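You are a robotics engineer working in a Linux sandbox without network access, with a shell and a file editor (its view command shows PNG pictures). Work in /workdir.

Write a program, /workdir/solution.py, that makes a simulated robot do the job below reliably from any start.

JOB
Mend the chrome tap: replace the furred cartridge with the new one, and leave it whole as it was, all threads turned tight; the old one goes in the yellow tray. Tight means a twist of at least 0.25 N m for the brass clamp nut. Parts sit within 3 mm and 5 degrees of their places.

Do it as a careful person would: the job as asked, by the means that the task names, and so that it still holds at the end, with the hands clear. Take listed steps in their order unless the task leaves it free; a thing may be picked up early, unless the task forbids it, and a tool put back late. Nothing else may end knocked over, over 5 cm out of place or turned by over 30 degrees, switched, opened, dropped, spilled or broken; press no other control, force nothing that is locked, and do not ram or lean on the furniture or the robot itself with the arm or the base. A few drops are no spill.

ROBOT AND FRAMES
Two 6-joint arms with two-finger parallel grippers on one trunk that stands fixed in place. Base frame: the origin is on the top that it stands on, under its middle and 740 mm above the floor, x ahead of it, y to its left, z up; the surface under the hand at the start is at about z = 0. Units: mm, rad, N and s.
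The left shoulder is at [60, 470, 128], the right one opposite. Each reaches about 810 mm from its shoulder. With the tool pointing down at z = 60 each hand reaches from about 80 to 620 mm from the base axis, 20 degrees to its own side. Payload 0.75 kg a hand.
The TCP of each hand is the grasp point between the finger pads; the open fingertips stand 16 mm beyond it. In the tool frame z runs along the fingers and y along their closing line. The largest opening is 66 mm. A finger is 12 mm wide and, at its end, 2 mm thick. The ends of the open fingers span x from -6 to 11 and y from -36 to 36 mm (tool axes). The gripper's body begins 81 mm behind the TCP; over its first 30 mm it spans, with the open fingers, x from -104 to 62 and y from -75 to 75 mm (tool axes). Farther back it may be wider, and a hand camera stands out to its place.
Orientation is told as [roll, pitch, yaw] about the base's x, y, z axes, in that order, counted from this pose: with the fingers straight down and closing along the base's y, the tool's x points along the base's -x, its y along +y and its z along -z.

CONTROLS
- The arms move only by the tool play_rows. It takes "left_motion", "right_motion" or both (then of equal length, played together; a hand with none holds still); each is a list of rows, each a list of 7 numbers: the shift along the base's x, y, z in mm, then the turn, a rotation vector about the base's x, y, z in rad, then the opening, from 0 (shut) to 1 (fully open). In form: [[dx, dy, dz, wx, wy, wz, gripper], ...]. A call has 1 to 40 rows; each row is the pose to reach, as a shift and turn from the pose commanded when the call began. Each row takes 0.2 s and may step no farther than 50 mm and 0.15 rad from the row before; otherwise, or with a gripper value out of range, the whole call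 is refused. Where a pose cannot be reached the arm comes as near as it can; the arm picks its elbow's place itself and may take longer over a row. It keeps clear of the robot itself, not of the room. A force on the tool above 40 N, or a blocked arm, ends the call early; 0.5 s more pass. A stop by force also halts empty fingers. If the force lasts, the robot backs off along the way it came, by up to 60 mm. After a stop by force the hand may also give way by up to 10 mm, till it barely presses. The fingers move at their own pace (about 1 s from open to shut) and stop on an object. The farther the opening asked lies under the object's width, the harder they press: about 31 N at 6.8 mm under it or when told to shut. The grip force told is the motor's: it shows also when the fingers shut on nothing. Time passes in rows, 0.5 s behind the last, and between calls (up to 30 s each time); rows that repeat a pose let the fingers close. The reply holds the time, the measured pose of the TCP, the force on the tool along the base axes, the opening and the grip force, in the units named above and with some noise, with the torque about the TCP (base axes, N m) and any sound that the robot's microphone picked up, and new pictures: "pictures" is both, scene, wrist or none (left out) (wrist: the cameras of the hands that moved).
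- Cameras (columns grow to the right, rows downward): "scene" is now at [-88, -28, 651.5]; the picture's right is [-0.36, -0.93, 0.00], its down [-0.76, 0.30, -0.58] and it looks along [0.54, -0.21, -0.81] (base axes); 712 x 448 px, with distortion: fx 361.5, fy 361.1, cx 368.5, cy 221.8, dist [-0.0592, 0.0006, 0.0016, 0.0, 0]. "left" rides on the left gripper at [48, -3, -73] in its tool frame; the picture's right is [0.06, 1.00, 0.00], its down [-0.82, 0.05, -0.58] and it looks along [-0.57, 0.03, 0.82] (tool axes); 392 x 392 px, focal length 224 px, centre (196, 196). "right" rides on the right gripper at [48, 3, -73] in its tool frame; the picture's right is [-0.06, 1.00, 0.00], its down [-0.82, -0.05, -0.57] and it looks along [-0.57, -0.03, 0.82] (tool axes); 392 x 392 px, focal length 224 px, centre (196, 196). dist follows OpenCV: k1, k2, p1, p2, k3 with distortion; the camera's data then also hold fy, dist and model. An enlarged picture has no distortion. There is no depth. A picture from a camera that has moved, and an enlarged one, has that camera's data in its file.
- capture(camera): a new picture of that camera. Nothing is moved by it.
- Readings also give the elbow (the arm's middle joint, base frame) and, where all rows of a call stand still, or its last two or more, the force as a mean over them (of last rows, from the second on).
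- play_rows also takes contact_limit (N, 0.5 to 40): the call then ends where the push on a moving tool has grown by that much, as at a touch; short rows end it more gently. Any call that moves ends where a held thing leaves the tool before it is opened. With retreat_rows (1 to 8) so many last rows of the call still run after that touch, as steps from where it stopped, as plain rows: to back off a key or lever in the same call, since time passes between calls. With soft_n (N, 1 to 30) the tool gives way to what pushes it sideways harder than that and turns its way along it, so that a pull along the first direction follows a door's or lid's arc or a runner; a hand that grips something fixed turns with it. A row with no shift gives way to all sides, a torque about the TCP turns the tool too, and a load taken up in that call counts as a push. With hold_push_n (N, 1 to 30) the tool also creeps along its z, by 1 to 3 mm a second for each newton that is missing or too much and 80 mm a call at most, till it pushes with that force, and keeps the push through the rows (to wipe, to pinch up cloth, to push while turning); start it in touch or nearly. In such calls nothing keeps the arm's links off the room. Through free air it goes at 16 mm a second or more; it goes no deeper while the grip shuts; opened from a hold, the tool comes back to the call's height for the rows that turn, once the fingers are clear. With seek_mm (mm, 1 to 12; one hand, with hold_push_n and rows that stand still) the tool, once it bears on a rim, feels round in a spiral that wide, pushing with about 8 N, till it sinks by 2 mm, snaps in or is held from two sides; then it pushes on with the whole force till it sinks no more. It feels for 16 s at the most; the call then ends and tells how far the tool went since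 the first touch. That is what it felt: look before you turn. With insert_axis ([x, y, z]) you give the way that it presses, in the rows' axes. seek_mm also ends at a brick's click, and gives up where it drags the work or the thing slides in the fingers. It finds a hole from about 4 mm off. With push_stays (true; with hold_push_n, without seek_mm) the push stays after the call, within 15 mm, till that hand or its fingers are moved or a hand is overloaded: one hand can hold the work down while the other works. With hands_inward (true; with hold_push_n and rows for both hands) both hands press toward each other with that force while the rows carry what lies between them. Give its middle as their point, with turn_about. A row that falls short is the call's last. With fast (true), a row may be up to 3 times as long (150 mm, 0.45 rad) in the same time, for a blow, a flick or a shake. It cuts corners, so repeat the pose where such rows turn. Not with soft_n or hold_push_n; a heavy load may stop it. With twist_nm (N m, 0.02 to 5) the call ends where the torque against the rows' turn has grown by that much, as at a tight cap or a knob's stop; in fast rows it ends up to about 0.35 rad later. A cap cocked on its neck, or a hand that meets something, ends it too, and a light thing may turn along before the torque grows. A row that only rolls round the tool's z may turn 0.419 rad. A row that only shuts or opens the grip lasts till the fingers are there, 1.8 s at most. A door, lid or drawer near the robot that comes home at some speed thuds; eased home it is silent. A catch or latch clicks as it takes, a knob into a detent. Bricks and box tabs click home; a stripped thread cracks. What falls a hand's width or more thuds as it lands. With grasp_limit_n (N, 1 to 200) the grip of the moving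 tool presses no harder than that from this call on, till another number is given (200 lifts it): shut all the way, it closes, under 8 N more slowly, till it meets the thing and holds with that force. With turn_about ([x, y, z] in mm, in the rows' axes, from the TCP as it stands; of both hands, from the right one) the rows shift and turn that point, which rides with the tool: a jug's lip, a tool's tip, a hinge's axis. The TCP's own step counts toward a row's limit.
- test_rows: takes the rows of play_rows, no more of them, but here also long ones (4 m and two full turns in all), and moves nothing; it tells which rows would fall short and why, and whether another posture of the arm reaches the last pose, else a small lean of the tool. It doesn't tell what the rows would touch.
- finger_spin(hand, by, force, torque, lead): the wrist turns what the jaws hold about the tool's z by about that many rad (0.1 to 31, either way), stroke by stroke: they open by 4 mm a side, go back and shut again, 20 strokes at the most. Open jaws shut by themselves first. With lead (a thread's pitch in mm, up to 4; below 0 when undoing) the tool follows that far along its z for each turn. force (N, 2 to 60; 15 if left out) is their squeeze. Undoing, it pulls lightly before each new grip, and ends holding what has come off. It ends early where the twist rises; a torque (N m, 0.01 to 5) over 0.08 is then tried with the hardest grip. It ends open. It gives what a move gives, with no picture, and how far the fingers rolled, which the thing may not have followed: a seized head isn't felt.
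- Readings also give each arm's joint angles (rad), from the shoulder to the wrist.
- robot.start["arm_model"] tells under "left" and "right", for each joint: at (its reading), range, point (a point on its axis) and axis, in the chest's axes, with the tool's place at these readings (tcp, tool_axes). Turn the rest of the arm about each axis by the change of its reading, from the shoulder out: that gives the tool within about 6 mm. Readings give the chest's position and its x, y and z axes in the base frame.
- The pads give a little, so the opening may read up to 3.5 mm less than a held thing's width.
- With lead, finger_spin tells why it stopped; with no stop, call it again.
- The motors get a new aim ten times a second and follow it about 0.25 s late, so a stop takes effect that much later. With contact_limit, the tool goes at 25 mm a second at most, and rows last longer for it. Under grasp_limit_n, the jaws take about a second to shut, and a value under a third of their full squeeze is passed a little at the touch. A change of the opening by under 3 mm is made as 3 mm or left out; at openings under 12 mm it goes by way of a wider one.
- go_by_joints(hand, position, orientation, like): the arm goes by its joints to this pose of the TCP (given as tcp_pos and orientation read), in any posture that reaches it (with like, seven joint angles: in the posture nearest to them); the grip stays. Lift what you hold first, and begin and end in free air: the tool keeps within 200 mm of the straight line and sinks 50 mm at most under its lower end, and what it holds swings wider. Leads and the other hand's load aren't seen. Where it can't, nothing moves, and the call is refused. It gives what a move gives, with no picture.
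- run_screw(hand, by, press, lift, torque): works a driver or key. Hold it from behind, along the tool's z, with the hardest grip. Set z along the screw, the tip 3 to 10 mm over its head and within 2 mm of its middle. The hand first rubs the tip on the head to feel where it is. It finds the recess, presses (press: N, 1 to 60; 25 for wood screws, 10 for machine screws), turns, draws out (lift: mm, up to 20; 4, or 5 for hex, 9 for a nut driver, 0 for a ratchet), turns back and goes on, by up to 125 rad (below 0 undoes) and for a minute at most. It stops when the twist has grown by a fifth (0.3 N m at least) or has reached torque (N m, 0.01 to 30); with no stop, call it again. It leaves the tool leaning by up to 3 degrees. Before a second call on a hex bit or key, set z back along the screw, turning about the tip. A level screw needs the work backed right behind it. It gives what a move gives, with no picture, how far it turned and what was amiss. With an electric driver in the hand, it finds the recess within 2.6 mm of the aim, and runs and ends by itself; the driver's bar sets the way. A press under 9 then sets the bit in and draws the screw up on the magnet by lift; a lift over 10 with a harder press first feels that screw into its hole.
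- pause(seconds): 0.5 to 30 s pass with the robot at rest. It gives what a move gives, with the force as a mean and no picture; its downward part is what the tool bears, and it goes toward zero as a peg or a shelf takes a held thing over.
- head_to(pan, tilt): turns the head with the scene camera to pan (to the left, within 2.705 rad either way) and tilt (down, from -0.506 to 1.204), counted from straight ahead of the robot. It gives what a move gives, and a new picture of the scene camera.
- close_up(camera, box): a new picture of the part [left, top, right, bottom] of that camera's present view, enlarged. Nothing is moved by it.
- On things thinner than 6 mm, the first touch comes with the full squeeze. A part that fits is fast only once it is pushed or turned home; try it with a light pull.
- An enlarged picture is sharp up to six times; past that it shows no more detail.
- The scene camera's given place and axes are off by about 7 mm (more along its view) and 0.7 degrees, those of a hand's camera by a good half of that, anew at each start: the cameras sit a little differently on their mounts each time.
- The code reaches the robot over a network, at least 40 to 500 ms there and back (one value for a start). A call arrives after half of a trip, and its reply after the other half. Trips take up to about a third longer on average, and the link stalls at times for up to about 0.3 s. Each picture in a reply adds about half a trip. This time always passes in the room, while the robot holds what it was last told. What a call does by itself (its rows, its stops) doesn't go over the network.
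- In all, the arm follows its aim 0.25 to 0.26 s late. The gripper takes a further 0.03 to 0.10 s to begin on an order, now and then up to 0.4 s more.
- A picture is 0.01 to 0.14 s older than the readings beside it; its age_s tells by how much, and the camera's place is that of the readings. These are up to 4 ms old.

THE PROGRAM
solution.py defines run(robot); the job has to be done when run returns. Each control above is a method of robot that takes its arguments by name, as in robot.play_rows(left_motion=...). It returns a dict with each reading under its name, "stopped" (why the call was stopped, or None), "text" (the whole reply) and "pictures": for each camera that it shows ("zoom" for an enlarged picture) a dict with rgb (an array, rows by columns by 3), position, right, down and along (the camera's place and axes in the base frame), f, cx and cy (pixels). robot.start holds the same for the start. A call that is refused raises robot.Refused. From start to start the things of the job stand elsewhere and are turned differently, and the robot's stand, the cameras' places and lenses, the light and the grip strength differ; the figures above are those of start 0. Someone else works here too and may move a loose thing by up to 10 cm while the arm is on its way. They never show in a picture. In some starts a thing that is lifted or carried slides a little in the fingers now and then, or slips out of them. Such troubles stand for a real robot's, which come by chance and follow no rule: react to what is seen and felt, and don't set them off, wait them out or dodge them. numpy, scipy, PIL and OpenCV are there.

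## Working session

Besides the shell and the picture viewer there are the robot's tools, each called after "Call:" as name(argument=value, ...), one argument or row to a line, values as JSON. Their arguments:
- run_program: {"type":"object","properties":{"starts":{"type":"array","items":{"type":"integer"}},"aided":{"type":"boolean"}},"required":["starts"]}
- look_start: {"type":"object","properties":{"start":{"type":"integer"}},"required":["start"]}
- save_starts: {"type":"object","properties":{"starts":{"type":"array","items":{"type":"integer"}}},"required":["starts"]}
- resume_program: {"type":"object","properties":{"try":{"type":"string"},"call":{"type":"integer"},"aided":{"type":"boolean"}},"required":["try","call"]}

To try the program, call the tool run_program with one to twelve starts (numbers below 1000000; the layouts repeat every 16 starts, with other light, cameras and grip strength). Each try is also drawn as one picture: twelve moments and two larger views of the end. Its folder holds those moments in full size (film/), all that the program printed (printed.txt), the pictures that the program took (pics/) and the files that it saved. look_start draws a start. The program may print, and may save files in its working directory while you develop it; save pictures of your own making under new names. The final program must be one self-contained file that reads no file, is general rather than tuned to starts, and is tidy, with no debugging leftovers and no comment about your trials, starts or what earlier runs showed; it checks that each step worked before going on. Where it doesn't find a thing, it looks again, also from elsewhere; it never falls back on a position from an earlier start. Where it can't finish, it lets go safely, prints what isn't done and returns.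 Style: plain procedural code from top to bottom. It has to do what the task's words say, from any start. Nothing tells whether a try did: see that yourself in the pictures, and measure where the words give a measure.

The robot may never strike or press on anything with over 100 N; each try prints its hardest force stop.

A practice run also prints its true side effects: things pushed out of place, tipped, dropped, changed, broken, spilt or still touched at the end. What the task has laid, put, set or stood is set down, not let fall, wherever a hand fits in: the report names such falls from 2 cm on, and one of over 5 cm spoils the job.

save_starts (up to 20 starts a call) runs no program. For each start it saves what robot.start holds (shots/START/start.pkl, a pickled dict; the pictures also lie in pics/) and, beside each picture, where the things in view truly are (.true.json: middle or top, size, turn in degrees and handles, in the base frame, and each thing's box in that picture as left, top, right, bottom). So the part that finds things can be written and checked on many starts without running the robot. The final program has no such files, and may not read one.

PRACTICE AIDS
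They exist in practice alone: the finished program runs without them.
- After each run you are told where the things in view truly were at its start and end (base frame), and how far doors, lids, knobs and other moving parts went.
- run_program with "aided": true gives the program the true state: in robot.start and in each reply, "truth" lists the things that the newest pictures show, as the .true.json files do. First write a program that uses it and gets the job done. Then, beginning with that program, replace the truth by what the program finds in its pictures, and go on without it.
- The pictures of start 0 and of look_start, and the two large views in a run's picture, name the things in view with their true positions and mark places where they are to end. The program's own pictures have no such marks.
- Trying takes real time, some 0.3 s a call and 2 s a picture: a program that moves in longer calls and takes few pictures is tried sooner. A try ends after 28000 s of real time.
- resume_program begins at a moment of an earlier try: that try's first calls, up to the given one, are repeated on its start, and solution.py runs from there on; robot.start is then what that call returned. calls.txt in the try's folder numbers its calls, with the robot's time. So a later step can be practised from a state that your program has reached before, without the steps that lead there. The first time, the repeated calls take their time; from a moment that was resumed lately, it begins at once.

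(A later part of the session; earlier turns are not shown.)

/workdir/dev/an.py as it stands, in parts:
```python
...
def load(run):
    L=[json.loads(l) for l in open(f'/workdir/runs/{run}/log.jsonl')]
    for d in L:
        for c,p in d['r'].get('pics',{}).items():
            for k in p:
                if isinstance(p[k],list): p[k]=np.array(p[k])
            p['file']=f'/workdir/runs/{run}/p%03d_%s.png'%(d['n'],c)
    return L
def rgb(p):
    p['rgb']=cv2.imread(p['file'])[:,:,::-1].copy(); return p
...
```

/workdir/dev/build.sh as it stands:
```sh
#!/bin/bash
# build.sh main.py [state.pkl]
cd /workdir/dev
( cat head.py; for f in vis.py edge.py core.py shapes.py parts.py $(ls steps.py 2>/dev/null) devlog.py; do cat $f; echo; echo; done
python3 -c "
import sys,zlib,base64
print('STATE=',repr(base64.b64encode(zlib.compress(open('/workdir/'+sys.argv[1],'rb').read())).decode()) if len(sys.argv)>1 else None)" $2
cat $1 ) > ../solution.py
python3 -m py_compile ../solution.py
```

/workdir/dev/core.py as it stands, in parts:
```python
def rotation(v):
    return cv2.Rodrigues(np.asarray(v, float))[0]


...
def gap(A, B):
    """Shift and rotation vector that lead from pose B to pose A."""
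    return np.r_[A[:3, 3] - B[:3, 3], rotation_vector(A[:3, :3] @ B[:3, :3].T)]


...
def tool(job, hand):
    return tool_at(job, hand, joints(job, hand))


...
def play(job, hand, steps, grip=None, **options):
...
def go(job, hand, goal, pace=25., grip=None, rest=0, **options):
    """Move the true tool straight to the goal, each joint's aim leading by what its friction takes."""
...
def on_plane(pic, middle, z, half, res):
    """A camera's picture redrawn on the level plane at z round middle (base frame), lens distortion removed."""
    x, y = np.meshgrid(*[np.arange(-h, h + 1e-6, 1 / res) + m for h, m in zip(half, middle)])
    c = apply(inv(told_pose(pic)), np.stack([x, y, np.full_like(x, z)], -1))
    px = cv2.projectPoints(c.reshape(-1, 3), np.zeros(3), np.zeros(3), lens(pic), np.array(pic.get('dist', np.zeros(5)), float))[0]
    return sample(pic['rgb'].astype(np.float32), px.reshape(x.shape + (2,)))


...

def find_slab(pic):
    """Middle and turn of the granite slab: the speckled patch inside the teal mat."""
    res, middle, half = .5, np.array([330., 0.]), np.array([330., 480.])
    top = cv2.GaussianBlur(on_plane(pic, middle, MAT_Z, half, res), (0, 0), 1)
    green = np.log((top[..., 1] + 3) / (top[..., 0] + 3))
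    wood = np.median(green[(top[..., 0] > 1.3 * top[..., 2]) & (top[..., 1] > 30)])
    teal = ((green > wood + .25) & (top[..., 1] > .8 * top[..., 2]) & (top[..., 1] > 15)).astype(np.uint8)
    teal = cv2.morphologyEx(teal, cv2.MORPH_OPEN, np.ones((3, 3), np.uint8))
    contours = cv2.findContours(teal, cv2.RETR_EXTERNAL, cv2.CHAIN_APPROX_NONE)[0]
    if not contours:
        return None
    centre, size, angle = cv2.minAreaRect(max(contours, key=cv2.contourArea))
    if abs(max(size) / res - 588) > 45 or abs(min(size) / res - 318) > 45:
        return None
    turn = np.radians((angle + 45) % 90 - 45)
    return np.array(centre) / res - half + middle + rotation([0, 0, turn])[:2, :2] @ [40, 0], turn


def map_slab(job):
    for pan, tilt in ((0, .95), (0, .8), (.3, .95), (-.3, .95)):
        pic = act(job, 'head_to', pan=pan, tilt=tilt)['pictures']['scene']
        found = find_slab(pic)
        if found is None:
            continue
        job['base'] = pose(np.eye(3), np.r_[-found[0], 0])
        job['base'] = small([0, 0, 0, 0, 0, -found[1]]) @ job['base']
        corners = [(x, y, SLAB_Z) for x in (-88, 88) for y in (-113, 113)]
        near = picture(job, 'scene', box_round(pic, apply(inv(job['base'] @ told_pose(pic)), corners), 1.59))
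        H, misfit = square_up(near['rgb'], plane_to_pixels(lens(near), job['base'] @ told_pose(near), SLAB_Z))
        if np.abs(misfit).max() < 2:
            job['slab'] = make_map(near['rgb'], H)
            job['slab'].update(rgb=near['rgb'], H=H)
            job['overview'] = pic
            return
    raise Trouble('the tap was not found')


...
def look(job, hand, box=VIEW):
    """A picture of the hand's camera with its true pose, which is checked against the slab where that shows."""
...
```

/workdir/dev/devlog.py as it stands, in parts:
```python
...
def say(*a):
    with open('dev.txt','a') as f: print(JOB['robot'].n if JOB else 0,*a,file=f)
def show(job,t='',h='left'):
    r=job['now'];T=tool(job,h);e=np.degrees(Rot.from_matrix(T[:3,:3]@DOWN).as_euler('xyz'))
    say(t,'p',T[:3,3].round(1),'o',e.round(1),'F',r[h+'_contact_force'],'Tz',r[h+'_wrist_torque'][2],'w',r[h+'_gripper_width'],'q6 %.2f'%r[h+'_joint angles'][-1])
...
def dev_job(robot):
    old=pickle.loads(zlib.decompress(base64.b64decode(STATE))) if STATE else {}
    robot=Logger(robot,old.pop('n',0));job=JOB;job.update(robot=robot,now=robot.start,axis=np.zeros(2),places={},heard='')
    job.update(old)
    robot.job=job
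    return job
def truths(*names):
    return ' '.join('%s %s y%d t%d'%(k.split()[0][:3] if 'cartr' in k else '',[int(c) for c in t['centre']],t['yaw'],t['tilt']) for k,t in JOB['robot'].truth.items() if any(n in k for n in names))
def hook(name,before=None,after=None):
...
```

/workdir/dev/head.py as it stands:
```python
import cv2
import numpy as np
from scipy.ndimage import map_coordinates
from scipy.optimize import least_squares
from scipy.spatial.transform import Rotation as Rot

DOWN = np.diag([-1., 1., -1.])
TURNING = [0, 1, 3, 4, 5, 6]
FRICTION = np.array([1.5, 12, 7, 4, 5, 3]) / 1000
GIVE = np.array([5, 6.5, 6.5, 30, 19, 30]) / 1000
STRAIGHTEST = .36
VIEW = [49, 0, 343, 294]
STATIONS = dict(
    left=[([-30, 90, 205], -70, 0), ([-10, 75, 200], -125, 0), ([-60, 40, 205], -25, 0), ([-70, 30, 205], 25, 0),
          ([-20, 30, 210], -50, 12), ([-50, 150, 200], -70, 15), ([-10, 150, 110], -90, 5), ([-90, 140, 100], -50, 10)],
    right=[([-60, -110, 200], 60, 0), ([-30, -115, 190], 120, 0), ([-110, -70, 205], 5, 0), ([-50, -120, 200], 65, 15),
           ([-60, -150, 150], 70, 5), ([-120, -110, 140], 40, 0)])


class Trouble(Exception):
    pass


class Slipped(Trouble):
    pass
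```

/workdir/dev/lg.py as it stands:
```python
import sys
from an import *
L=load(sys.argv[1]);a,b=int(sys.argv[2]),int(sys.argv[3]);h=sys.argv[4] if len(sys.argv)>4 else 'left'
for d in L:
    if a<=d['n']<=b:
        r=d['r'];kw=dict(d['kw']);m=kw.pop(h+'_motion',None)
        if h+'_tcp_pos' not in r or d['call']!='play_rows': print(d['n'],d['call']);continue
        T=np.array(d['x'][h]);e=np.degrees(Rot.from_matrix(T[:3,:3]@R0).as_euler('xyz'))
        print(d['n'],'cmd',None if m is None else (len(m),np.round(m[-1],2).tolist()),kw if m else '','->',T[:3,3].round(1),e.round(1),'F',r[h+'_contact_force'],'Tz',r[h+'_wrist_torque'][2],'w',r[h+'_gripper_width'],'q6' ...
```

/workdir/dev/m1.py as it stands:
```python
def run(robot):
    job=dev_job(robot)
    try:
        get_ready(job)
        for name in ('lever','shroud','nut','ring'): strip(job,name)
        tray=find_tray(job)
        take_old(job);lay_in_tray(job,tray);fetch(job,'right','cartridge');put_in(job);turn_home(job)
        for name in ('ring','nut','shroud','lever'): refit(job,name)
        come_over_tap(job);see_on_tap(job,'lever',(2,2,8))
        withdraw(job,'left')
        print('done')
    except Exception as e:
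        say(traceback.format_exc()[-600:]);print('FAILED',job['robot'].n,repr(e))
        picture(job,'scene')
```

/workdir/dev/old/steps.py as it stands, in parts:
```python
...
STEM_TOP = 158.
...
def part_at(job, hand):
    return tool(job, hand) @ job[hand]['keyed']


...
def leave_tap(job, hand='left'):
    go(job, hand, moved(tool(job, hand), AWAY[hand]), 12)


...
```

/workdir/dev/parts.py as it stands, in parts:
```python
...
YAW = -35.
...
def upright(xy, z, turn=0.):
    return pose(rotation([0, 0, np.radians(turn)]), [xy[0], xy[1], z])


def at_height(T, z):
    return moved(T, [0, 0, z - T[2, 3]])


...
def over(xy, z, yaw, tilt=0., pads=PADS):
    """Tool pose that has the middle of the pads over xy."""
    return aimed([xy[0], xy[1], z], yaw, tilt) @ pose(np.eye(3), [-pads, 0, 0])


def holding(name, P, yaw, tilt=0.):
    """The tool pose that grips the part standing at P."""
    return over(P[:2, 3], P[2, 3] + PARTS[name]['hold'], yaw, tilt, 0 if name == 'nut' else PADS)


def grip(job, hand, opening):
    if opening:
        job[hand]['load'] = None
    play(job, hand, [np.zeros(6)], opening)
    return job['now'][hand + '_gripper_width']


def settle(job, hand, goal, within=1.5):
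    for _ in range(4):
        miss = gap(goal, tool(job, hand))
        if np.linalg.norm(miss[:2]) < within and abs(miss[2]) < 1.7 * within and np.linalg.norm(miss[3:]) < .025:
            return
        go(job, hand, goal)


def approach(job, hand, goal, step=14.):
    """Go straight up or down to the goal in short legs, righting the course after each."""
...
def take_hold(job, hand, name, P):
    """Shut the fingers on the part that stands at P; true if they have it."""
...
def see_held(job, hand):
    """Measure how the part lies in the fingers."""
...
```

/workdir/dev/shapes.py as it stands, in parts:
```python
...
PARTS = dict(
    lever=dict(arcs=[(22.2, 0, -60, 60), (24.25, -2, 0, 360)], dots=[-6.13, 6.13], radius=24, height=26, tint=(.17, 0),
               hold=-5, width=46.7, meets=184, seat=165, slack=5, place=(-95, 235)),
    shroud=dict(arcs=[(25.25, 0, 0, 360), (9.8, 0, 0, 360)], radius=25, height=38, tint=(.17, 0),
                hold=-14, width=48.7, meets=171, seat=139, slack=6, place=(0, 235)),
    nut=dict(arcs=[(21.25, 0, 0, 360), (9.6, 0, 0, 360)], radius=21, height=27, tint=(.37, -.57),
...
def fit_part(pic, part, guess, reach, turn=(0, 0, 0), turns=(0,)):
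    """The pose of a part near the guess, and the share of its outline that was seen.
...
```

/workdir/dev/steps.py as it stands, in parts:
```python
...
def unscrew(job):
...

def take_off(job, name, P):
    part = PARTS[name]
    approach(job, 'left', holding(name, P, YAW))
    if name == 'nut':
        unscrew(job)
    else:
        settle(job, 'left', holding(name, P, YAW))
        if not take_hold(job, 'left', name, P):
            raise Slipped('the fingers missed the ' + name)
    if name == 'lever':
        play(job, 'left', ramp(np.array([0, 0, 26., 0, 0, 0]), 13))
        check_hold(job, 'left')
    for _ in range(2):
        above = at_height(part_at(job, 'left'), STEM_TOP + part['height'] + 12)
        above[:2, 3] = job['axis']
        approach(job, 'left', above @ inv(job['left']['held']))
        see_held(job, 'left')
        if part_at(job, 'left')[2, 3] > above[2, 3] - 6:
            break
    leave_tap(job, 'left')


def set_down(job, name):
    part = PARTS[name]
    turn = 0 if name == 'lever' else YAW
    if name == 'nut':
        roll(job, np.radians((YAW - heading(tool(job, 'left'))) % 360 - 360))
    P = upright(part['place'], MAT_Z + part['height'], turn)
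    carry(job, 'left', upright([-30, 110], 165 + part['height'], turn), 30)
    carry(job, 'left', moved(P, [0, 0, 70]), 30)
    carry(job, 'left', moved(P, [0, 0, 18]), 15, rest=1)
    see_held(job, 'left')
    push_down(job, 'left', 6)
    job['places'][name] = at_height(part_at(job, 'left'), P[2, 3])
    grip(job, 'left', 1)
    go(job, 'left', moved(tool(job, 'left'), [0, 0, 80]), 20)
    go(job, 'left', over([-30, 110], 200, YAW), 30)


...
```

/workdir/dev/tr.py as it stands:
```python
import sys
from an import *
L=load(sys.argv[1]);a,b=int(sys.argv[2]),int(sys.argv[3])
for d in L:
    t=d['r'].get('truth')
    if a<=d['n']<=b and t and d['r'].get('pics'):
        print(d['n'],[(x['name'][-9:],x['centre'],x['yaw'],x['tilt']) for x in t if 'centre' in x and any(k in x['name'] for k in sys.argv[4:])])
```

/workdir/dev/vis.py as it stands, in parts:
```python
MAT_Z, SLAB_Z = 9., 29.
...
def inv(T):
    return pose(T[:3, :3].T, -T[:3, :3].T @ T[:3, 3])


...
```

View /workdir/pics/a.png

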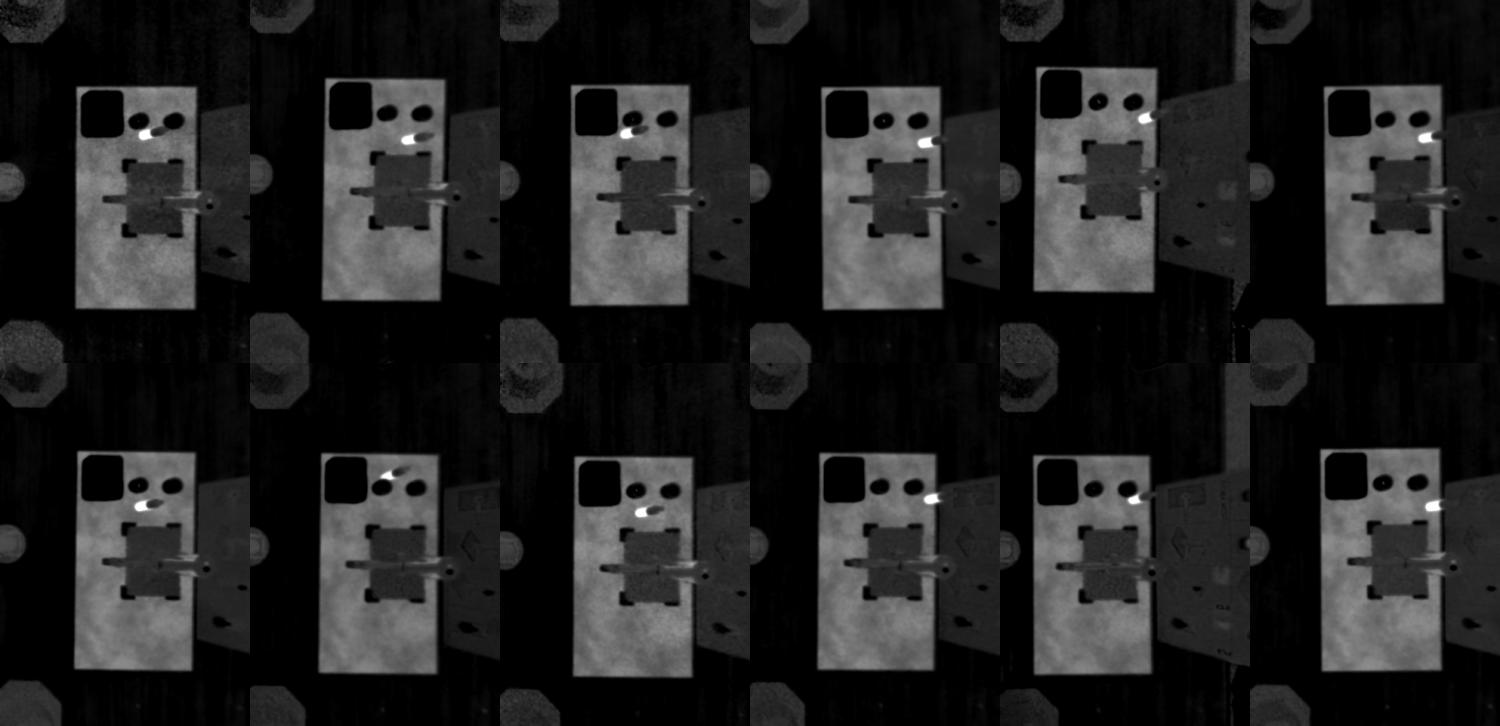

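```bash
cd /workdir/dev; python3 - <<'E'
s=open('core.py').read()
a=s.index('def find_slab');b=s.index('def map_slab')
s=s[:a]+'''def find_slab(pic):
    """Middle and turn of the granite slab, told from the teal mat that it stands on."""
    res, middle, half = .5, np.array([330., 0.]), np.array([330., 480.])
    top = cv2.GaussianBlur(on_plane(pic, middle, MAT_Z, half, res), (0, 0), 1)
    green = np.log((top[..., 1] + 3) / (top[..., 0] + 3))
    green = (green - np.median(green[top[..., 1] > 30])) * (top[..., 1] > .8 * top[..., 2]) * (top[..., 1] > 15)
    for share in (.7, .6, .8, .5):
        teal = (green > share * cv2.blur(green, (120, 70)).max()).astype(np.uint8)
        teal = cv2.morphologyEx(teal, cv2.MORPH_OPEN, np.ones((3, 3), np.uint8))
        for contour in cv2.findContours(teal, cv2.RETR_EXTERNAL, cv2.CHAIN_APPROX_NONE)[0]:
            centre, size, angle = cv2.minAreaRect(contour)
            if abs(max(size) / res - 588) < 30 and abs(min(size) / res - 318) < 25:
                turn = np.radians((angle + 45) % 90 - 45)
                return np.array(centre) / res - half + middle + rotation([0, 0, turn])[:2, :2] @ [40, 0], turn
    return None


'''+s[b:]
open('core.py','w').write(s)
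E
cat > t35.py <<'E'
from lab import *
for s in (15,1,3,4,5,6,7,8,10,11,12,13):
    L=load('027_start%d'%s);p=rgb(L[3]['r']['pics']['scene'])
    print(s,find_slab(p),find_slab(rgb(L[0]['r']['pics']['scene'])))
L=load('027_start15')
for n in (4,5,6): print(find_slab(rgb(L[n]['r']['pics']['scene'])))
E
python3 t35.py
cat > e15.py <<'E'
def run(robot):
    job=dev_job(robot)
    for i in range(14):
        r=play(job,'left',[np.array([0,0,3.,0,0,0])],0,pictures='scene')
        show(job,'up');say('    ',r['left_grasp_force'],truths('lever','body'))
        if 'pop' in job['heard']: break
E
./build.sh e15.py runs/027_start10/state_44.pkl
```

```text
15 (array([406.,  43.]), np.float64(0.0)) (array([406.,  43.]), np.float64(0.0))
1 (array([397.511,  22.605]), np.float64(0.012738164769660703)) (array([396.477,  24.287]), np.float64(0.013071151452083079))
3 (array([388.,  36.]), np.float64(0.0)) (array([390.432,  36.208]), np.float64(0.0037593806125939015))
4 (array([394.,  45.]), np.float64(0.0)) (array([396.103,  44.626]), np.float64(-0.0074625768485655376))
5 (array([290.314,  -3.803]), np.float64(0.012047610219895059)) (array([292.3  ,  -1.446]), np.float64(0.011235482366367297))
6 (array([399.,  36.]), np.float64(0.0)) (array([400.409,  33.12 ]), np.float64(-0.01817980286531691))
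7 (array([400.481,  43.73 ]), np.float64(0.01315713410458981)) (array([400.468,  43.14 ]), np.float64(0.01333254487426356))
8 (array([382.956,  51.368]), np.float64(0.007092079126070475)) (array([385.78 ,  53.725]), np.float64(0.007194120327861192))
10 (array([398.,  60.]), np.float64(0.0)) (array([395.,  60.]), np.float64(0.0))
11 (array([376.763,  45.698]), np.float64(0.006666567361416561)) (array([380.746,  48.225]), np.float64(0.006666567361416561))
12 (array([282.205,  54.678]), np.float64(-0.005434579678470198)) (array([284.441,  53.8  ]), np.float64(-0.009803495446745188))
13 (array([390.334,  40.341]), np.float64(-0.012120578753168628)) (array([395.227,  42.807]), np.float64(-0.01190419691459969))
(array([403.,  43.]), np.float64(0.0))
(array([406.,  45.]), np.float64(0.0))
(array([406.629,  42.045]), np.float64(0.005154593542780951))
```

Call:
resume_program(
  try="027_start10",
  call=52,
  aided=true,
)

```text
start 10: the program ran to its end; ended at 106 s after 14 calls; force stops 1, the hardest at 40 N; side effects: tp lever is still touched; picture: runs/028_start10/film.png
truly, at the start (base frame, mm): new cartridge middle [364.0, -102.0, 49.0], turned 15.0 degrees; chrome shroud middle [390.0, 40.0, 120.0], turned -90.0 degrees; chrome tap lever middle [357.0, 40.0, 152.0], turned -90.0 degrees; yellow tray top [250.0, -175.0, 13.0], turned -90.0 degrees; yellow tray middle [250.0, -175.0, 24.0], turned -90.0 degrees; mixer tap body middle [344.0, 40.0, 62.0], turned -90.0 degrees; plumbing job board middle [350.0, 40.0, 14.0], turned -90.0 degrees; tap leaflet middle [620.0, 40.0, 133.0], turned -90.0 degrees
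truly, at the end (base frame, mm): new cartridge middle [364.0, -102.0, 49.0], turned 15.0 degrees; chrome shroud middle [388.0, 41.0, 121.0], turned -90.0 degrees; chrome tap lever middle [355.0, 40.0, 153.0], turned -90.0 degrees; yellow tray top [250.0, -175.0, 13.0], turned -90.0 degrees; mixer tap body middle [343.0, 40.0, 62.0], turned -90.0 degrees; plumbing job board middle [350.0, 40.0, 14.0], turned -90.0 degrees; tap leaflet middle [620.0, 40.0, 133.0], turned -90.0 degrees; yellow tray middle [250.0, -175.0, 24.0], turned -90.0 degrees
```

```bash
cd /workdir; cat runs/028_start10/dev.txt; python3 dev/tr.py 028_start10 60 61 lever | head -2; grep -h "grip lever" -A0 runs/027*/dev.txt | head -0; cd dev; python3 - <<'E'
from an import *
for s in (1,3,4,5,6,7,8,10,11,12):
    L=load('027_start%d'%s)
    for d in L:
        m=d['kw'].get('left_motion')
        if m and abs(m[-1][2]-26)<1e-6:
            p=L[d['n']-1]
            print(s,d['n'],'gripF',p['r']['left_grasp_force'],'dz %.1f'%(np.array(d['x']['left'])[2,3]-np.array(p['x']['left'])[2,3]),'F before',p['r']['left_contact_force'],'after',d['r']['left_contact_force'],'pop' in d['r']['text'],[ (e['n'],'pop' in e['r']['text']) for e in L[d['n']+1:d['n']+5] if 'pop' in e['r']['text']])
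E
```

```text
45 up p [  2.6  -1.1 161.9] o [  0.1  -0.  -34.8] F [-5.7, 6.0, -12.1] Tz 0.08 w 47.2 q6 0.27
45      33.0  [357, 40, 152] y-90 t0  [344, 40, 62] y-90 t0
46 up p [  2.6  -1.2 162. ] o [  0.2   0.4 -34.9] F [-14.4, 19.1, -22.6] Tz 0.02 w 47.2 q6 0.27
46      33.1  [357, 40, 152] y-90 t0  [344, 40, 62] y-90 t0
47 up p [  2.6  -1.1 162.1] o [  0.3   0.6 -35. ] F [-15.1, 20.2, -24.1] Tz 0.02 w 47.2 q6 0.27
47      33.5  [357, 40, 152] y-90 t0  [344, 40, 62] y-90 t0
48 up p [  2.2  -1.5 162.1] o [  0.4   1.  -35. ] F [-15.6, 19.6, -26.9] Tz 0.06 w 47.2 q6 0.26
48      32.2  [357, 40, 152] y-90 t0  [344, 40, 62] y-90 t0
49 up p [  1.   -1.1 164. ] o [  0.5   1.4 -35.3] F [-16.4, 21.7, -28.4] Tz 0.01 w 47.2 q6 0.26
49      33.1  [356, 40, 153] y-90 t1  [343, 40, 62] y-90 t1
50 !! stopped in row 1 (left hand): the force on the tool passed its limit at 40 N (the readings are from after the 
50 up p [  2.9  -0.5 165.8] o [  0.4   1.4 -35.7] F [0.3, 0.0, -2.0] Tz -0.04 w 47.2 q6 0.25
50      33.3  [357, 40, 152] y-90 t0  [344, 40, 62] y-90 t0
51 up p [  2.9  -0.5 165.8] o [  0.6   1.6 -35.7] F [-10.5, 14.4, -12.7] Tz -0.04 w 47.2 q6 0.25
51      33.0  [357, 40, 152] y-90 t0  [344, 40, 62] y-90 t0
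52 up p [  3.   -0.7 165.9] o [  0.7   1.9 -35.7] F [-10.3, 14.3, -15.5] Tz -0.04 w 47.2 q6 0.25
52      33.3  [357, 40, 152] y-90 t0  [344, 40, 62] y-90 t0
53 up p [  2.9  -0.6 165.9] o [  0.8   2.3 -35.6] F [-9.4, 13.4, -16.3] Tz 0.0 w 47.2 q6 0.25
53      32.9  [357, 40, 152] y-90 t0  [344, 40, 62] y-90 t0
54 up p [  2.9  -0.7 165.9] o [  0.9   2.6 -35.7] F [-9.0, 12.9, -17.8] Tz -0.03 w 47.2 q6 0.25
54      32.5  [357, 40, 152] y-90 t0  [344, 40, 62] y-90 t0
55 up p [  2.5  -0.6 166.1] o [  1.1   2.9 -35.7] F [-7.2, 10.2, -19.0] Tz 0.04 w 47.2 q6 0.25
55      32.6  [357, 40, 152] y-90 t0  [344, 40, 62] y-90 t0
56 up p [  1.2  -0.2 166.3] o [  1.1   3.4 -35.7] F [-4.5, 5.8, -19.4] Tz 0.08 w 47.2 q6 0.25
56      32.6  [356, 40, 152] y-90 t0  [344, 40, 62] y-90 t0
57 !! left hand out of reach, approached as far as the arm can: row 1 (row 1: the arm is stretched; short by 4.0 mm 
57 up p [  1.2  -0.2 166.3] o [  1.1   3.4 -35.7] F [-3.5, 5.6, -18.1] Tz 0.03 w 47.2 q6 0.25
57      32.4  [356, 40, 152] y-90 t0  [344, 40, 62] y-90 t0
58 up p [ -0.1   0.1 166.9] o [  1.3   3.7 -35.8] F [-2.8, 3.5, -18.4] Tz 0.06 w 47.2 q6 0.25
58      33.2  [355, 40, 153] y-90 t1  [343, 40, 62] y-90 t1
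1 53 gripF 32.7 dz 19.7 F before [8.4, -12.4, 7.7] after [-1.3, 2.8, -4.2] True [(54, True)]
3 53 gripF 32.7 dz 37.6 F before [9.6, -11.9, 0.2] after [-6.6, 7.7, -4.3] True []
4 55 gripF 33.3 dz 27.1 F before [-5.0, 7.2, -0.1] after [-5.2, 6.1, -1.6] True []
5 51 gripF 32.7 dz 37.0 F before [11.1, -20.8, 3.7] after [-8.5, 17.4, -7.6] True []
6 56 gripF 32.8 dz 14.8 F before [10.2, -12.9, 9.4] after [-1.5, 1.9, -5.0] True []
7 55 gripF 33.2 dz 1.3 F before [-5.6, 7.4, 0.5] after [-17.1, 22.4, -27.9] False [(58, True)]
8 53 gripF 32.8 dz 31.4 F before [-12.5, 15.7, -6.6] after [-10.5, 13.7, -6.2] True []
10 53 gripF 33.1 dz 14.3 F before [8.6, -12.9, -0.1] after [-9.8, 12.8, -23.9] False []
11 54 gripF 32.8 dz 3.4 F before [-3.4, 4.1, 0.3] after [-15.9, 20.7, -26.6] False [(55, True)]
12 53 gripF 33.3 dz 26.7 F before [3.0, -6.1, -1.7] after [-0.5, 0.7, -5.8] True []
```

```bash
cd /workdir/dev; cat > e15.py <<'E'
def run(robot):
    job=dev_job(robot)
    P=upright([1,0],165)
    go(job,'left',over([1,0],190,YAW,20),15,rest=1)
    p=look(job,'left');show(job,'above');say(job['left']['trim'][:3,3],job['now']['left_joint angles'])
    fit_part(p,PARTS['lever'],P,(4,4,0),(0,0,.1))
    approach(job,'left',holding('lever',P,YAW,20));settle(job,'left',holding('lever',P,YAW,20))
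    take_hold(job,'left','lever',P)
    for i in range(14):
        r=play(job,'left',[np.array([0,0,3.,0,0,0])],0,pictures='scene')
        show(job,'up');say('    ',r['left_grasp_force'],truths('lever','body'))
        if 'pop' in job['heard']: break
    see_held(job,'left')
E
./build.sh e15.py runs/027_start10/state_44.pkl; sed -i 's/old.pop(.n.,0))/old.pop("n",0))/' devlog.py
```

```text
(no output)
```

Call:
resume_program(
  try="027_start10",
  call=47,
  aided=true,
)

```text
start 10: the program ran to its end; ended at 108 s after 22 calls; force stops 0; side effects: tp lever is still touched; picture: runs/029_start10/film.png
truly, at the start (base frame, mm): new cartridge middle [364.0, -102.0, 49.0], turned 15.0 degrees; chrome shroud middle [390.0, 40.0, 120.0], turned -90.0 degrees; chrome tap lever middle [357.0, 40.0, 152.0], turned -90.0 degrees; yellow tray top [250.0, -175.0, 13.0], turned -90.0 degrees; yellow tray middle [250.0, -175.0, 24.0], turned -90.0 degrees; mixer tap body middle [344.0, 40.0, 62.0], turned -90.0 degrees; plumbing job board middle [350.0, 40.0, 14.0], turned -90.0 degrees; tap leaflet middle [620.0, 40.0, 133.0], turned -90.0 degrees
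truly, at the end (base frame, mm): new cartridge middle [364.0, -102.0, 49.0], turned 15.0 degrees; chrome shroud middle [384.0, 42.0, 123.0], turned -90.0 degrees; chrome tap lever middle [350.0, 43.0, 154.0], turned -90.0 degrees; yellow tray top [250.0, -175.0, 13.0], turned -90.0 degrees; mixer tap body middle [341.0, 42.0, 63.0], turned -90.0 degrees; plumbing job board middle [350.0, 40.0, 14.0], turned -90.0 degrees; tap leaflet middle [620.0, 40.0, 133.0], turned -90.0 degrees; yellow tray middle [250.0, -175.0, 24.0], turned -90.0 degrees
```

```bash
cd /workdir; cat runs/029_start10/dev.txt
```

```text
46 above p [  4.2  -4.8 192.9] o [  0.  -20.3 -35. ] F [10.3, -14.6, 3.3] Tz -0.02 w 65.9 q6 0.33
46 [0. 0. 0.] [0.965, 0.454, 0.0, 1.098, -0.147, 1.272, 0.326]
46   fit lever (4, 4, 0) [  1.1  -0.1 165. ] lean [-0.  0.] seen 0.93 | T  [357, 40, 152] y-90 t0
51 grip lever p [  4.2  -2.3 159.4] o [ -0.1 -20.  -35.3] F [-4.1, 6.5, 2.5] Tz -0.02 w 47.2 q6 0.33
52 up p [  4.2  -2.3 159.4] o [ -0.1 -20.  -35.3] F [-5.5, 7.7, -2.6] Tz -0.09 w 47.2 q6 0.33
52      32.6  [357, 40, 152] y-90 t0  [344, 40, 62] y-90 t0
53 up p [  4.2  -2.3 159.4] o [ -0.  -19.8 -35.3] F [-4.5, 8.0, -6.8] Tz -0.23 w 47.2 q6 0.33
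53      33.1  [357, 40, 152] y-90 t0  [344, 40, 62] y-90 t0
54 up p [  4.1  -2.4 159.5] o [  0.1 -19.6 -35.3] F [-3.1, 6.5, -10.4] Tz -0.21 w 46.8 q6 0.33
54      32.6  [357, 40, 152] y-90 t0  [344, 40, 62] y-90 t0
55 up p [  3.9  -2.3 159.6] o [  0.1 -19.3 -35.2] F [-3.1, 5.5, -11.8] Tz -0.14 w 46.8 q6 0.33
55      32.7  [357, 40, 152] y-90 t0  [344, 40, 62] y-90 t0
56 up p [  3.3  -2.4 159.7] o [  0.2 -18.9 -35.2] F [-4.7, 6.1, -14.1] Tz -0.08 w 46.8 q6 0.33
56      32.3  [356, 40, 152] y-90 t0  [343, 40, 62] y-90 t0
57 up p [  1.7  -2.  160.2] o [  0.3 -18.5 -35.4] F [-5.4, 7.3, -15.6] Tz -0.04 w 46.8 q6 0.33
57      32.2  [355, 41, 153] y-90 t1  [343, 40, 62] y-90 t1
58 up p [  0.8  -1.7 160.7] o [  0.6 -18.1 -35.4] F [-5.8, 9.5, -17.8] Tz -0.04 w 46.8 q6 0.33
58      32.0  [354, 41, 153] y-90 t1  [342, 41, 62] y-90 t1
59 up p [  0.3  -1.6 161. ] o [  0.7 -17.6 -35.7] F [-6.9, 9.5, -20.1] Tz -0.03 w 46.8 q6 0.32
59      32.1  [353, 41, 153] y-90 t1  [342, 41, 62] y-90 t1
60 up p [ -0.9  -1.5 161.9] o [  0.8 -17.2 -36.1] F [-7.7, 11.7, -22.1] Tz -0.13 w 46.8 q6 0.32
60      31.7  [352, 41, 153] y-90 t2  [341, 41, 62] y-90 t2
61 up p [ -1.3  -1.3 162.4] o [  0.9 -16.9 -36.3] F [-8.9, 10.8, -23.9] Tz -0.16 w 46.8 q6 0.31
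61      31.7  [351, 42, 153] y-90 t2  [341, 41, 62] y-90 t2
62 up p [ -1.9  -0.5 163.2] o [  1.2 -16.5 -36.5] F [-9.9, 14.1, -25.5] Tz -0.2 w 46.8 q6 0.31
62      31.8  [351, 43, 154] y-90 t2  [341, 42, 63] y-90 t2
63 up p [ -2.   -0.4 164.7] o [  1.3 -16.2 -36.9] F [-11.1, 14.9, -26.5] Tz -0.23 w 46.8 q6 0.30
63      32.1  [351, 43, 154] y-90 t2  [341, 42, 63] y-90 t2
64 up p [ -2.2  -0.8 167.3] o [  1.3 -16.1 -37. ] F [-10.7, 15.0, -26.5] Tz -0.26 w 46.8 q6 0.30
64      32.2  [350, 43, 154] y-90 t2  [341, 42, 63] y-90 t2
65 up p [ -2.3  -0.8 168.9] o [  1.3 -16.  -36.9] F [-11.7, 16.7, -27.6] Tz -0.28 w 46.4 q6 0.30
65      31.6  [350, 43, 154] y-90 t2  [341, 42, 63] y-90 t2
66   fit lever (10, 2, 10) [ -6.8   3.  169.4] lean [-3.2  1.3] seen 0.91 | T  [350, 43, 154] y-90 t2
66   held [ 5.5  0.4 -2.1] yaw -0.7
```

```bash
cd /workdir/dev; cat > e15.py <<'E'
def run(robot):
    job=dev_job(robot)
    P=upright([1,0],165)
    go(job,'left',over([1,0],190,YAW,20),15,rest=1)
    for rows in ([[0,0,20.],[0,0,40]],[[0,0,45.]],[[0,0,70.]]):
        approach(job,'left',holding('lever',P,YAW,20));settle(job,'left',holding('lever',P,YAW,20))
        take_hold(job,'left','lever',P)
        r=play(job,'left',[np.r_[x,0,0,0] for x in rows],0,pictures='scene',fast=rows[0][2]>50)
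        show(job,'up');say('    ',r['left_grasp_force'],truths('lever','body'))
        if 'pop' in job['heard']: break
        grip(job,'left',1)
    see_held(job,'left')
E
./build.sh e15.py runs/027_start10/state_44.pkl
```

```text
(no output)
```

Call:
resume_program(
  try="027_start10",
  call=47,
  aided=true,
)

```text
start 10: the program ran to its end; ended at 105 s after 18 calls; force stops 0; side effects: tp lever is still touched; picture: runs/030_start10/film.png
truly, at the start (base frame, mm): new cartridge middle [364.0, -102.0, 49.0], turned 15.0 degrees; chrome shroud middle [390.0, 40.0, 120.0], turned -90.0 degrees; chrome tap lever middle [357.0, 40.0, 152.0], turned -90.0 degrees; yellow tray top [250.0, -175.0, 13.0], turned -90.0 degrees; yellow tray middle [250.0, -175.0, 24.0], turned -90.0 degrees; mixer tap body middle [344.0, 40.0, 62.0], turned -90.0 degrees; plumbing job board middle [350.0, 40.0, 14.0], turned -90.0 degrees; tap leaflet middle [620.0, 40.0, 133.0], turned -90.0 degrees
truly, at the end (base frame, mm): new cartridge middle [364.0, -102.0, 49.0], turned 15.0 degrees; chrome shroud middle [390.0, 41.0, 120.0], turned -90.0 degrees; chrome tap lever middle [357.0, 39.0, 175.0], turned -89.0 degrees; furred cartridge middle [390.0, 41.0, 118.0], turned -90.0 degrees; yellow tray top [250.0, -175.0, 13.0], turned -90.0 degrees; mixer tap body middle [344.0, 41.0, 62.0], turned -90.0 degrees; plumbing job board middle [350.0, 40.0, 14.0], turned -90.0 degrees; tap leaflet middle [620.0, 40.0, 133.0], turned -90.0 degrees; yellow tray middle [250.0, -175.0, 24.0], turned -90.0 degrees
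```

```bash
cd /workdir; cat runs/030_start10/dev.txt
```

```text
51 grip lever p [  3.9  -2.4 160.7] o [  0.2 -19.7 -35.4] F [-0.8, 0.6, 4.4] Tz 0.01 w 46.8 q6 0.33
52 up p [ -1.8  -1.1 170.8] o [  1.1 -16.4 -36.8] F [-10.4, 14.4, -27.2] Tz -0.19 w 47.5 q6 0.30
52      32.8  [352, 41, 154] y-90 t2  [342, 41, 63] y-90 t2
60 grip lever p [  4.2  -1.  157.6] o [  0.1 -19.5 -34.8] F [-3.1, 3.8, 1.2] Tz 0.09 w 47.2 q6 0.34
61 !! heard: pop
61 up p [  5.8  -1.2 184.1] o [  0.7 -17.8 -35.4] F [1.4, -1.8, -5.5] Tz -0.02 w 47.2 q6 0.31
61      32.4  [359, 40, 174] y-89 t4  [344, 41, 62] y-90 t0
62   fit lever (10, 2, 10) [  2.1   1.5 189.6] lean [-3.8  1.9] seen 0.88 | T  [358, 39, 175] y-89 t4
62   held [ 2.6  0.2 -6.6] yaw 0.6
```

```bash
cd /workdir/dev; python3 lg.py 029_start10 45 51 | cut -c1-180; python3 lg.py 030_start10 45 60 | cut -c1-180
```

```text
45 cmd (6, [0.21, 1.59, 13.99, -0.22, -0.3, -0.01, 1.0]) {} -> [  4.2  -4.8 192.9] [  0.  -20.3 -35. ] F [10.3, -14.6, 3.3] Tz -0.02 w 65.9 q6 0.326 
46 close_up
47 cmd (2, [-0.33, 3.2, -11.47, 0.0, 0.01, -0.0, 1.0]) {} -> [  1.9  -2.4 182.4] [ -0.2 -20.4 -35. ] F [8.0, -11.7, 1.9] Tz 0.01 w 65.9 q6 0.333 
48 cmd (2, [2.39, 0.14, -14.55, 0.01, 0.01, 0.0, 1.0]) {} -> [  3.7  -1.2 179.4] [ -0.4 -20.4 -34.9] F [2.7, -5.7, 3.0] Tz 0.06 w 65.9 q6 0.328 
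49 cmd (2, [0.47, -0.89, -11.4, 0.01, 0.0, 0.0, 1.0]) {} -> [  4.9  -1.  171.1] [  0.  -20.2 -34.6] F [0.9, -1.0, 4.3] Tz 0.05 w 65.9 q6 0.339 
50 cmd (2, [-0.91, -1.15, -9.92, 0.0, 0.0, -0.01, 1.0]) {} -> [  5.1  -1.7 160.7] [  0.  -20.2 -34.9] F [1.9, -0.9, 3.5] Tz 0.05 w 65.9 q6 0.34 
51 cmd (1, [0.0, 0.0, 0.0, 0.0, 0.0, 0.0, 0.0]) {} -> [  4.2  -2.3 159.4] [ -0.1 -20.  -35.3] F [-4.1, 6.5, 2.5] Tz -0.02 w 47.2 q6 0.332 
45 cmd (6, [0.21, 1.59, 13.99, -0.22, -0.3, -0.01, 1.0]) {} -> [  4.7  -4.7 192.5] [ -0.3 -20.4 -34.6] F [10.4, -14.4, 3.2] Tz -0.02 w 65.9 q6 0.33 
46 cmd (2, [-0.82, 3.13, -11.35, 0.01, 0.0, -0.01, 1.0]) {} -> [  2.2  -1.8 181.7] [ -0.1 -20.  -35.2] F [9.3, -14.5, 2.7] Tz 0.06 w 65.9 q6 0.326 
47 cmd (2, [1.95, -0.19, -12.89, 0.0, 0.0, 0.0, 1.0]) {} -> [  3.4  -1.9 174.6] [  0.  -20.4 -35.3] F [7.4, -9.0, 2.8] Tz 0.02 w 65.9 q6 0.328 
48 cmd (2, [0.69, -0.05, -16.64, 0.01, 0.01, 0.01, 1.0]) {} -> [  2.6  -1.8 165.2] [ -0.3 -20.4 -34.7] F [2.6, -3.8, 3.5] Tz -0.02 w 65.9 q6 0.344 
49 cmd (1, [1.84, -0.74, -4.4, 0.01, 0.0, -0.0, 1.0]) {} -> [  3.6  -1.1 158.8] [  0.2 -19.8 -34.8] F [-6.4, 9.0, -3.8] Tz 0.0 w 65.9 q6 0.342 
50 cmd (1, [0.36, -1.14, 2.58, -0.0, -0.0, -0.0, 1.0]) {} -> [  4.   -2.1 160.6] [  0.2 -19.6 -35.4] F [-7.4, 10.6, -3.8] Tz 0.0 w 65.9 q6 0.326 
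51 cmd (1, [0.0, 0.0, 0.0, 0.0, 0.0, 0.0, 0.0]) {} -> [  3.9  -2.4 160.7] [  0.2 -19.7 -35.4] F [-0.8, 0.6, 4.4] Tz 0.01 w 46.8 q6 0.328 
52 cmd (2, [0.0, 0.0, 40.0, 0.0, 0.0, 0.0, 0.0]) {'pictures': 'scene', 'fast': False} -> [ -1.8  -1.1 170.8] [  1.1 -16.4 -36.8] F [-10.4, 14.4, -27.2] Tz -0.19 w 47.5 q6 0.298 
53 cmd (1, [0.0, 0.0, 0.0, 0.0, 0.0, 0.0, 1.0]) {} -> [  5.7  -0.7 185.5] [  0.7 -18.3 -35.7] F [1.3, -2.9, -5.4] Tz -0.07 w 65.9 q6 0.305 
54 cmd (2, [-2.43, -0.78, -16.59, -0.02, -0.01, 0.01, 1.0]) {} -> [  5.3  -4.  173. ] [ -0.3 -20.2 -34.6] F [10.2, -13.7, 2.1] Tz 0.03 w 65.9 q6 0.335 
55 cmd (2, [-1.52, 2.41, -12.61, 0.01, 0.0, -0.01, 1.0]) {} -> [  3.3  -0.8 160.6] [ -0.1 -20.1 -34.8] F [9.2, -13.1, 1.4] Tz 0.05 w 65.9 q6 0.34 
56 cmd (1, [1.08, -1.87, -0.13, 0.0, 0.0, -0.0, 1.0]) {} -> [  3.1  -0.9 160.9] [ -0.1 -20.1 -34.9] F [0.7, -0.2, -4.3] Tz -0.01 w 65.9 q6 0.34 
57 cmd (1, [0.97, -1.22, -1.78, 0.01, 0.0, -0.0, 1.0]) {} -> [  3.6  -1.5 166.7] [  0.  -20.2 -35.1] F [-6.0, 9.1, -3.7] Tz -0.04 w 65.9 q6 0.333 
58 cmd (1, [0.44, -0.64, -6.51, 0.0, 0.0, 0.0, 1.0]) {} -> [  5.2  -3.7 167.5] [ -0.2 -20.9 -35. ] F [0.6, -1.0, 4.4] Tz 0.07 w 65.9 q6 0.337 
59 cmd (1, [-1.22, 1.65, -6.26, 0.01, 0.01, 0.0, 1.0]) {} -> [  3.9  -2.  160.5] [  0.  -20.1 -35. ] F [1.7, -0.9, 3.8] Tz 0.01 w 65.9 q6 0.34 
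60 cmd (1, [0.0, 0.0, 0.0, 0.0, 0.0, 0.0, 0.0]) {} -> [  4.2  -1.  157.6] [  0.1 -19.5 -34.8] F [-3.1, 3.8, 1.2] Tz 0.09 w 47.2 q6 0.339 
```

```bash
cd /workdir/dev; python3 - <<'E'
s=open('steps.py').read()
a=s.index('def take_off');b=s.index('def set_down')
s=s[:a]+'''def take_off(job, name, P, attempt):
    part, goal = PARTS[name], holding(name, P, YAW, 20 * (name == 'lever'))
    if name == 'lever':
        go(job, 'left', at_height(goal, 190), 15)
    approach(job, 'left', goal)
    if name == 'nut':
        unscrew(job)
    else:
        settle(job, 'left', goal)
        if not take_hold(job, 'left', name, P):
            raise Slipped('the fingers missed the ' + name)
    if name == 'lever':
        play(job, 'left', [np.array([0, 0, 45 + 10 * attempt, 0, 0, 0])], fast=attempt > 0)
        see_held(job, 'left')
        if part_at(job, 'left')[2, 3] < part['seat'] + 10:
            raise Slipped('the lever stayed on its stem')
    for _ in range(3):
        above = at_height(part_at(job, 'left'), STEM_TOP + part['height'] + 12)
        above[:2, 3] = job['axis']
        approach(job, 'left', above @ inv(job['left']['held']))
        see_held(job, 'left')
        if part_at(job, 'left')[2, 3] > above[2, 3] - 6:
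            return leave_tap(job, 'left')
    raise Slipped('the %s does not lift off' % name)


'''+s[b:]
s=s.replace("take_off(job, name, P)\n","take_off(job, name, P, attempt)\n")
open('steps.py','w').write(s)
s=open('devlog.py').read()
s+='''def _go(r,job,h,goal,pace=25.,*a,**k):
    with open('go.txt','a') as f: print(job['robot'].n,h,pace,*goal[:3,3].round(1),*gap(tool(job,h),goal).round(3),file=f)
hook('go',after=_go)
'''
open('devlog.py','w').write(s)
E
./build.sh m1.py
```

```text
(no output)
```

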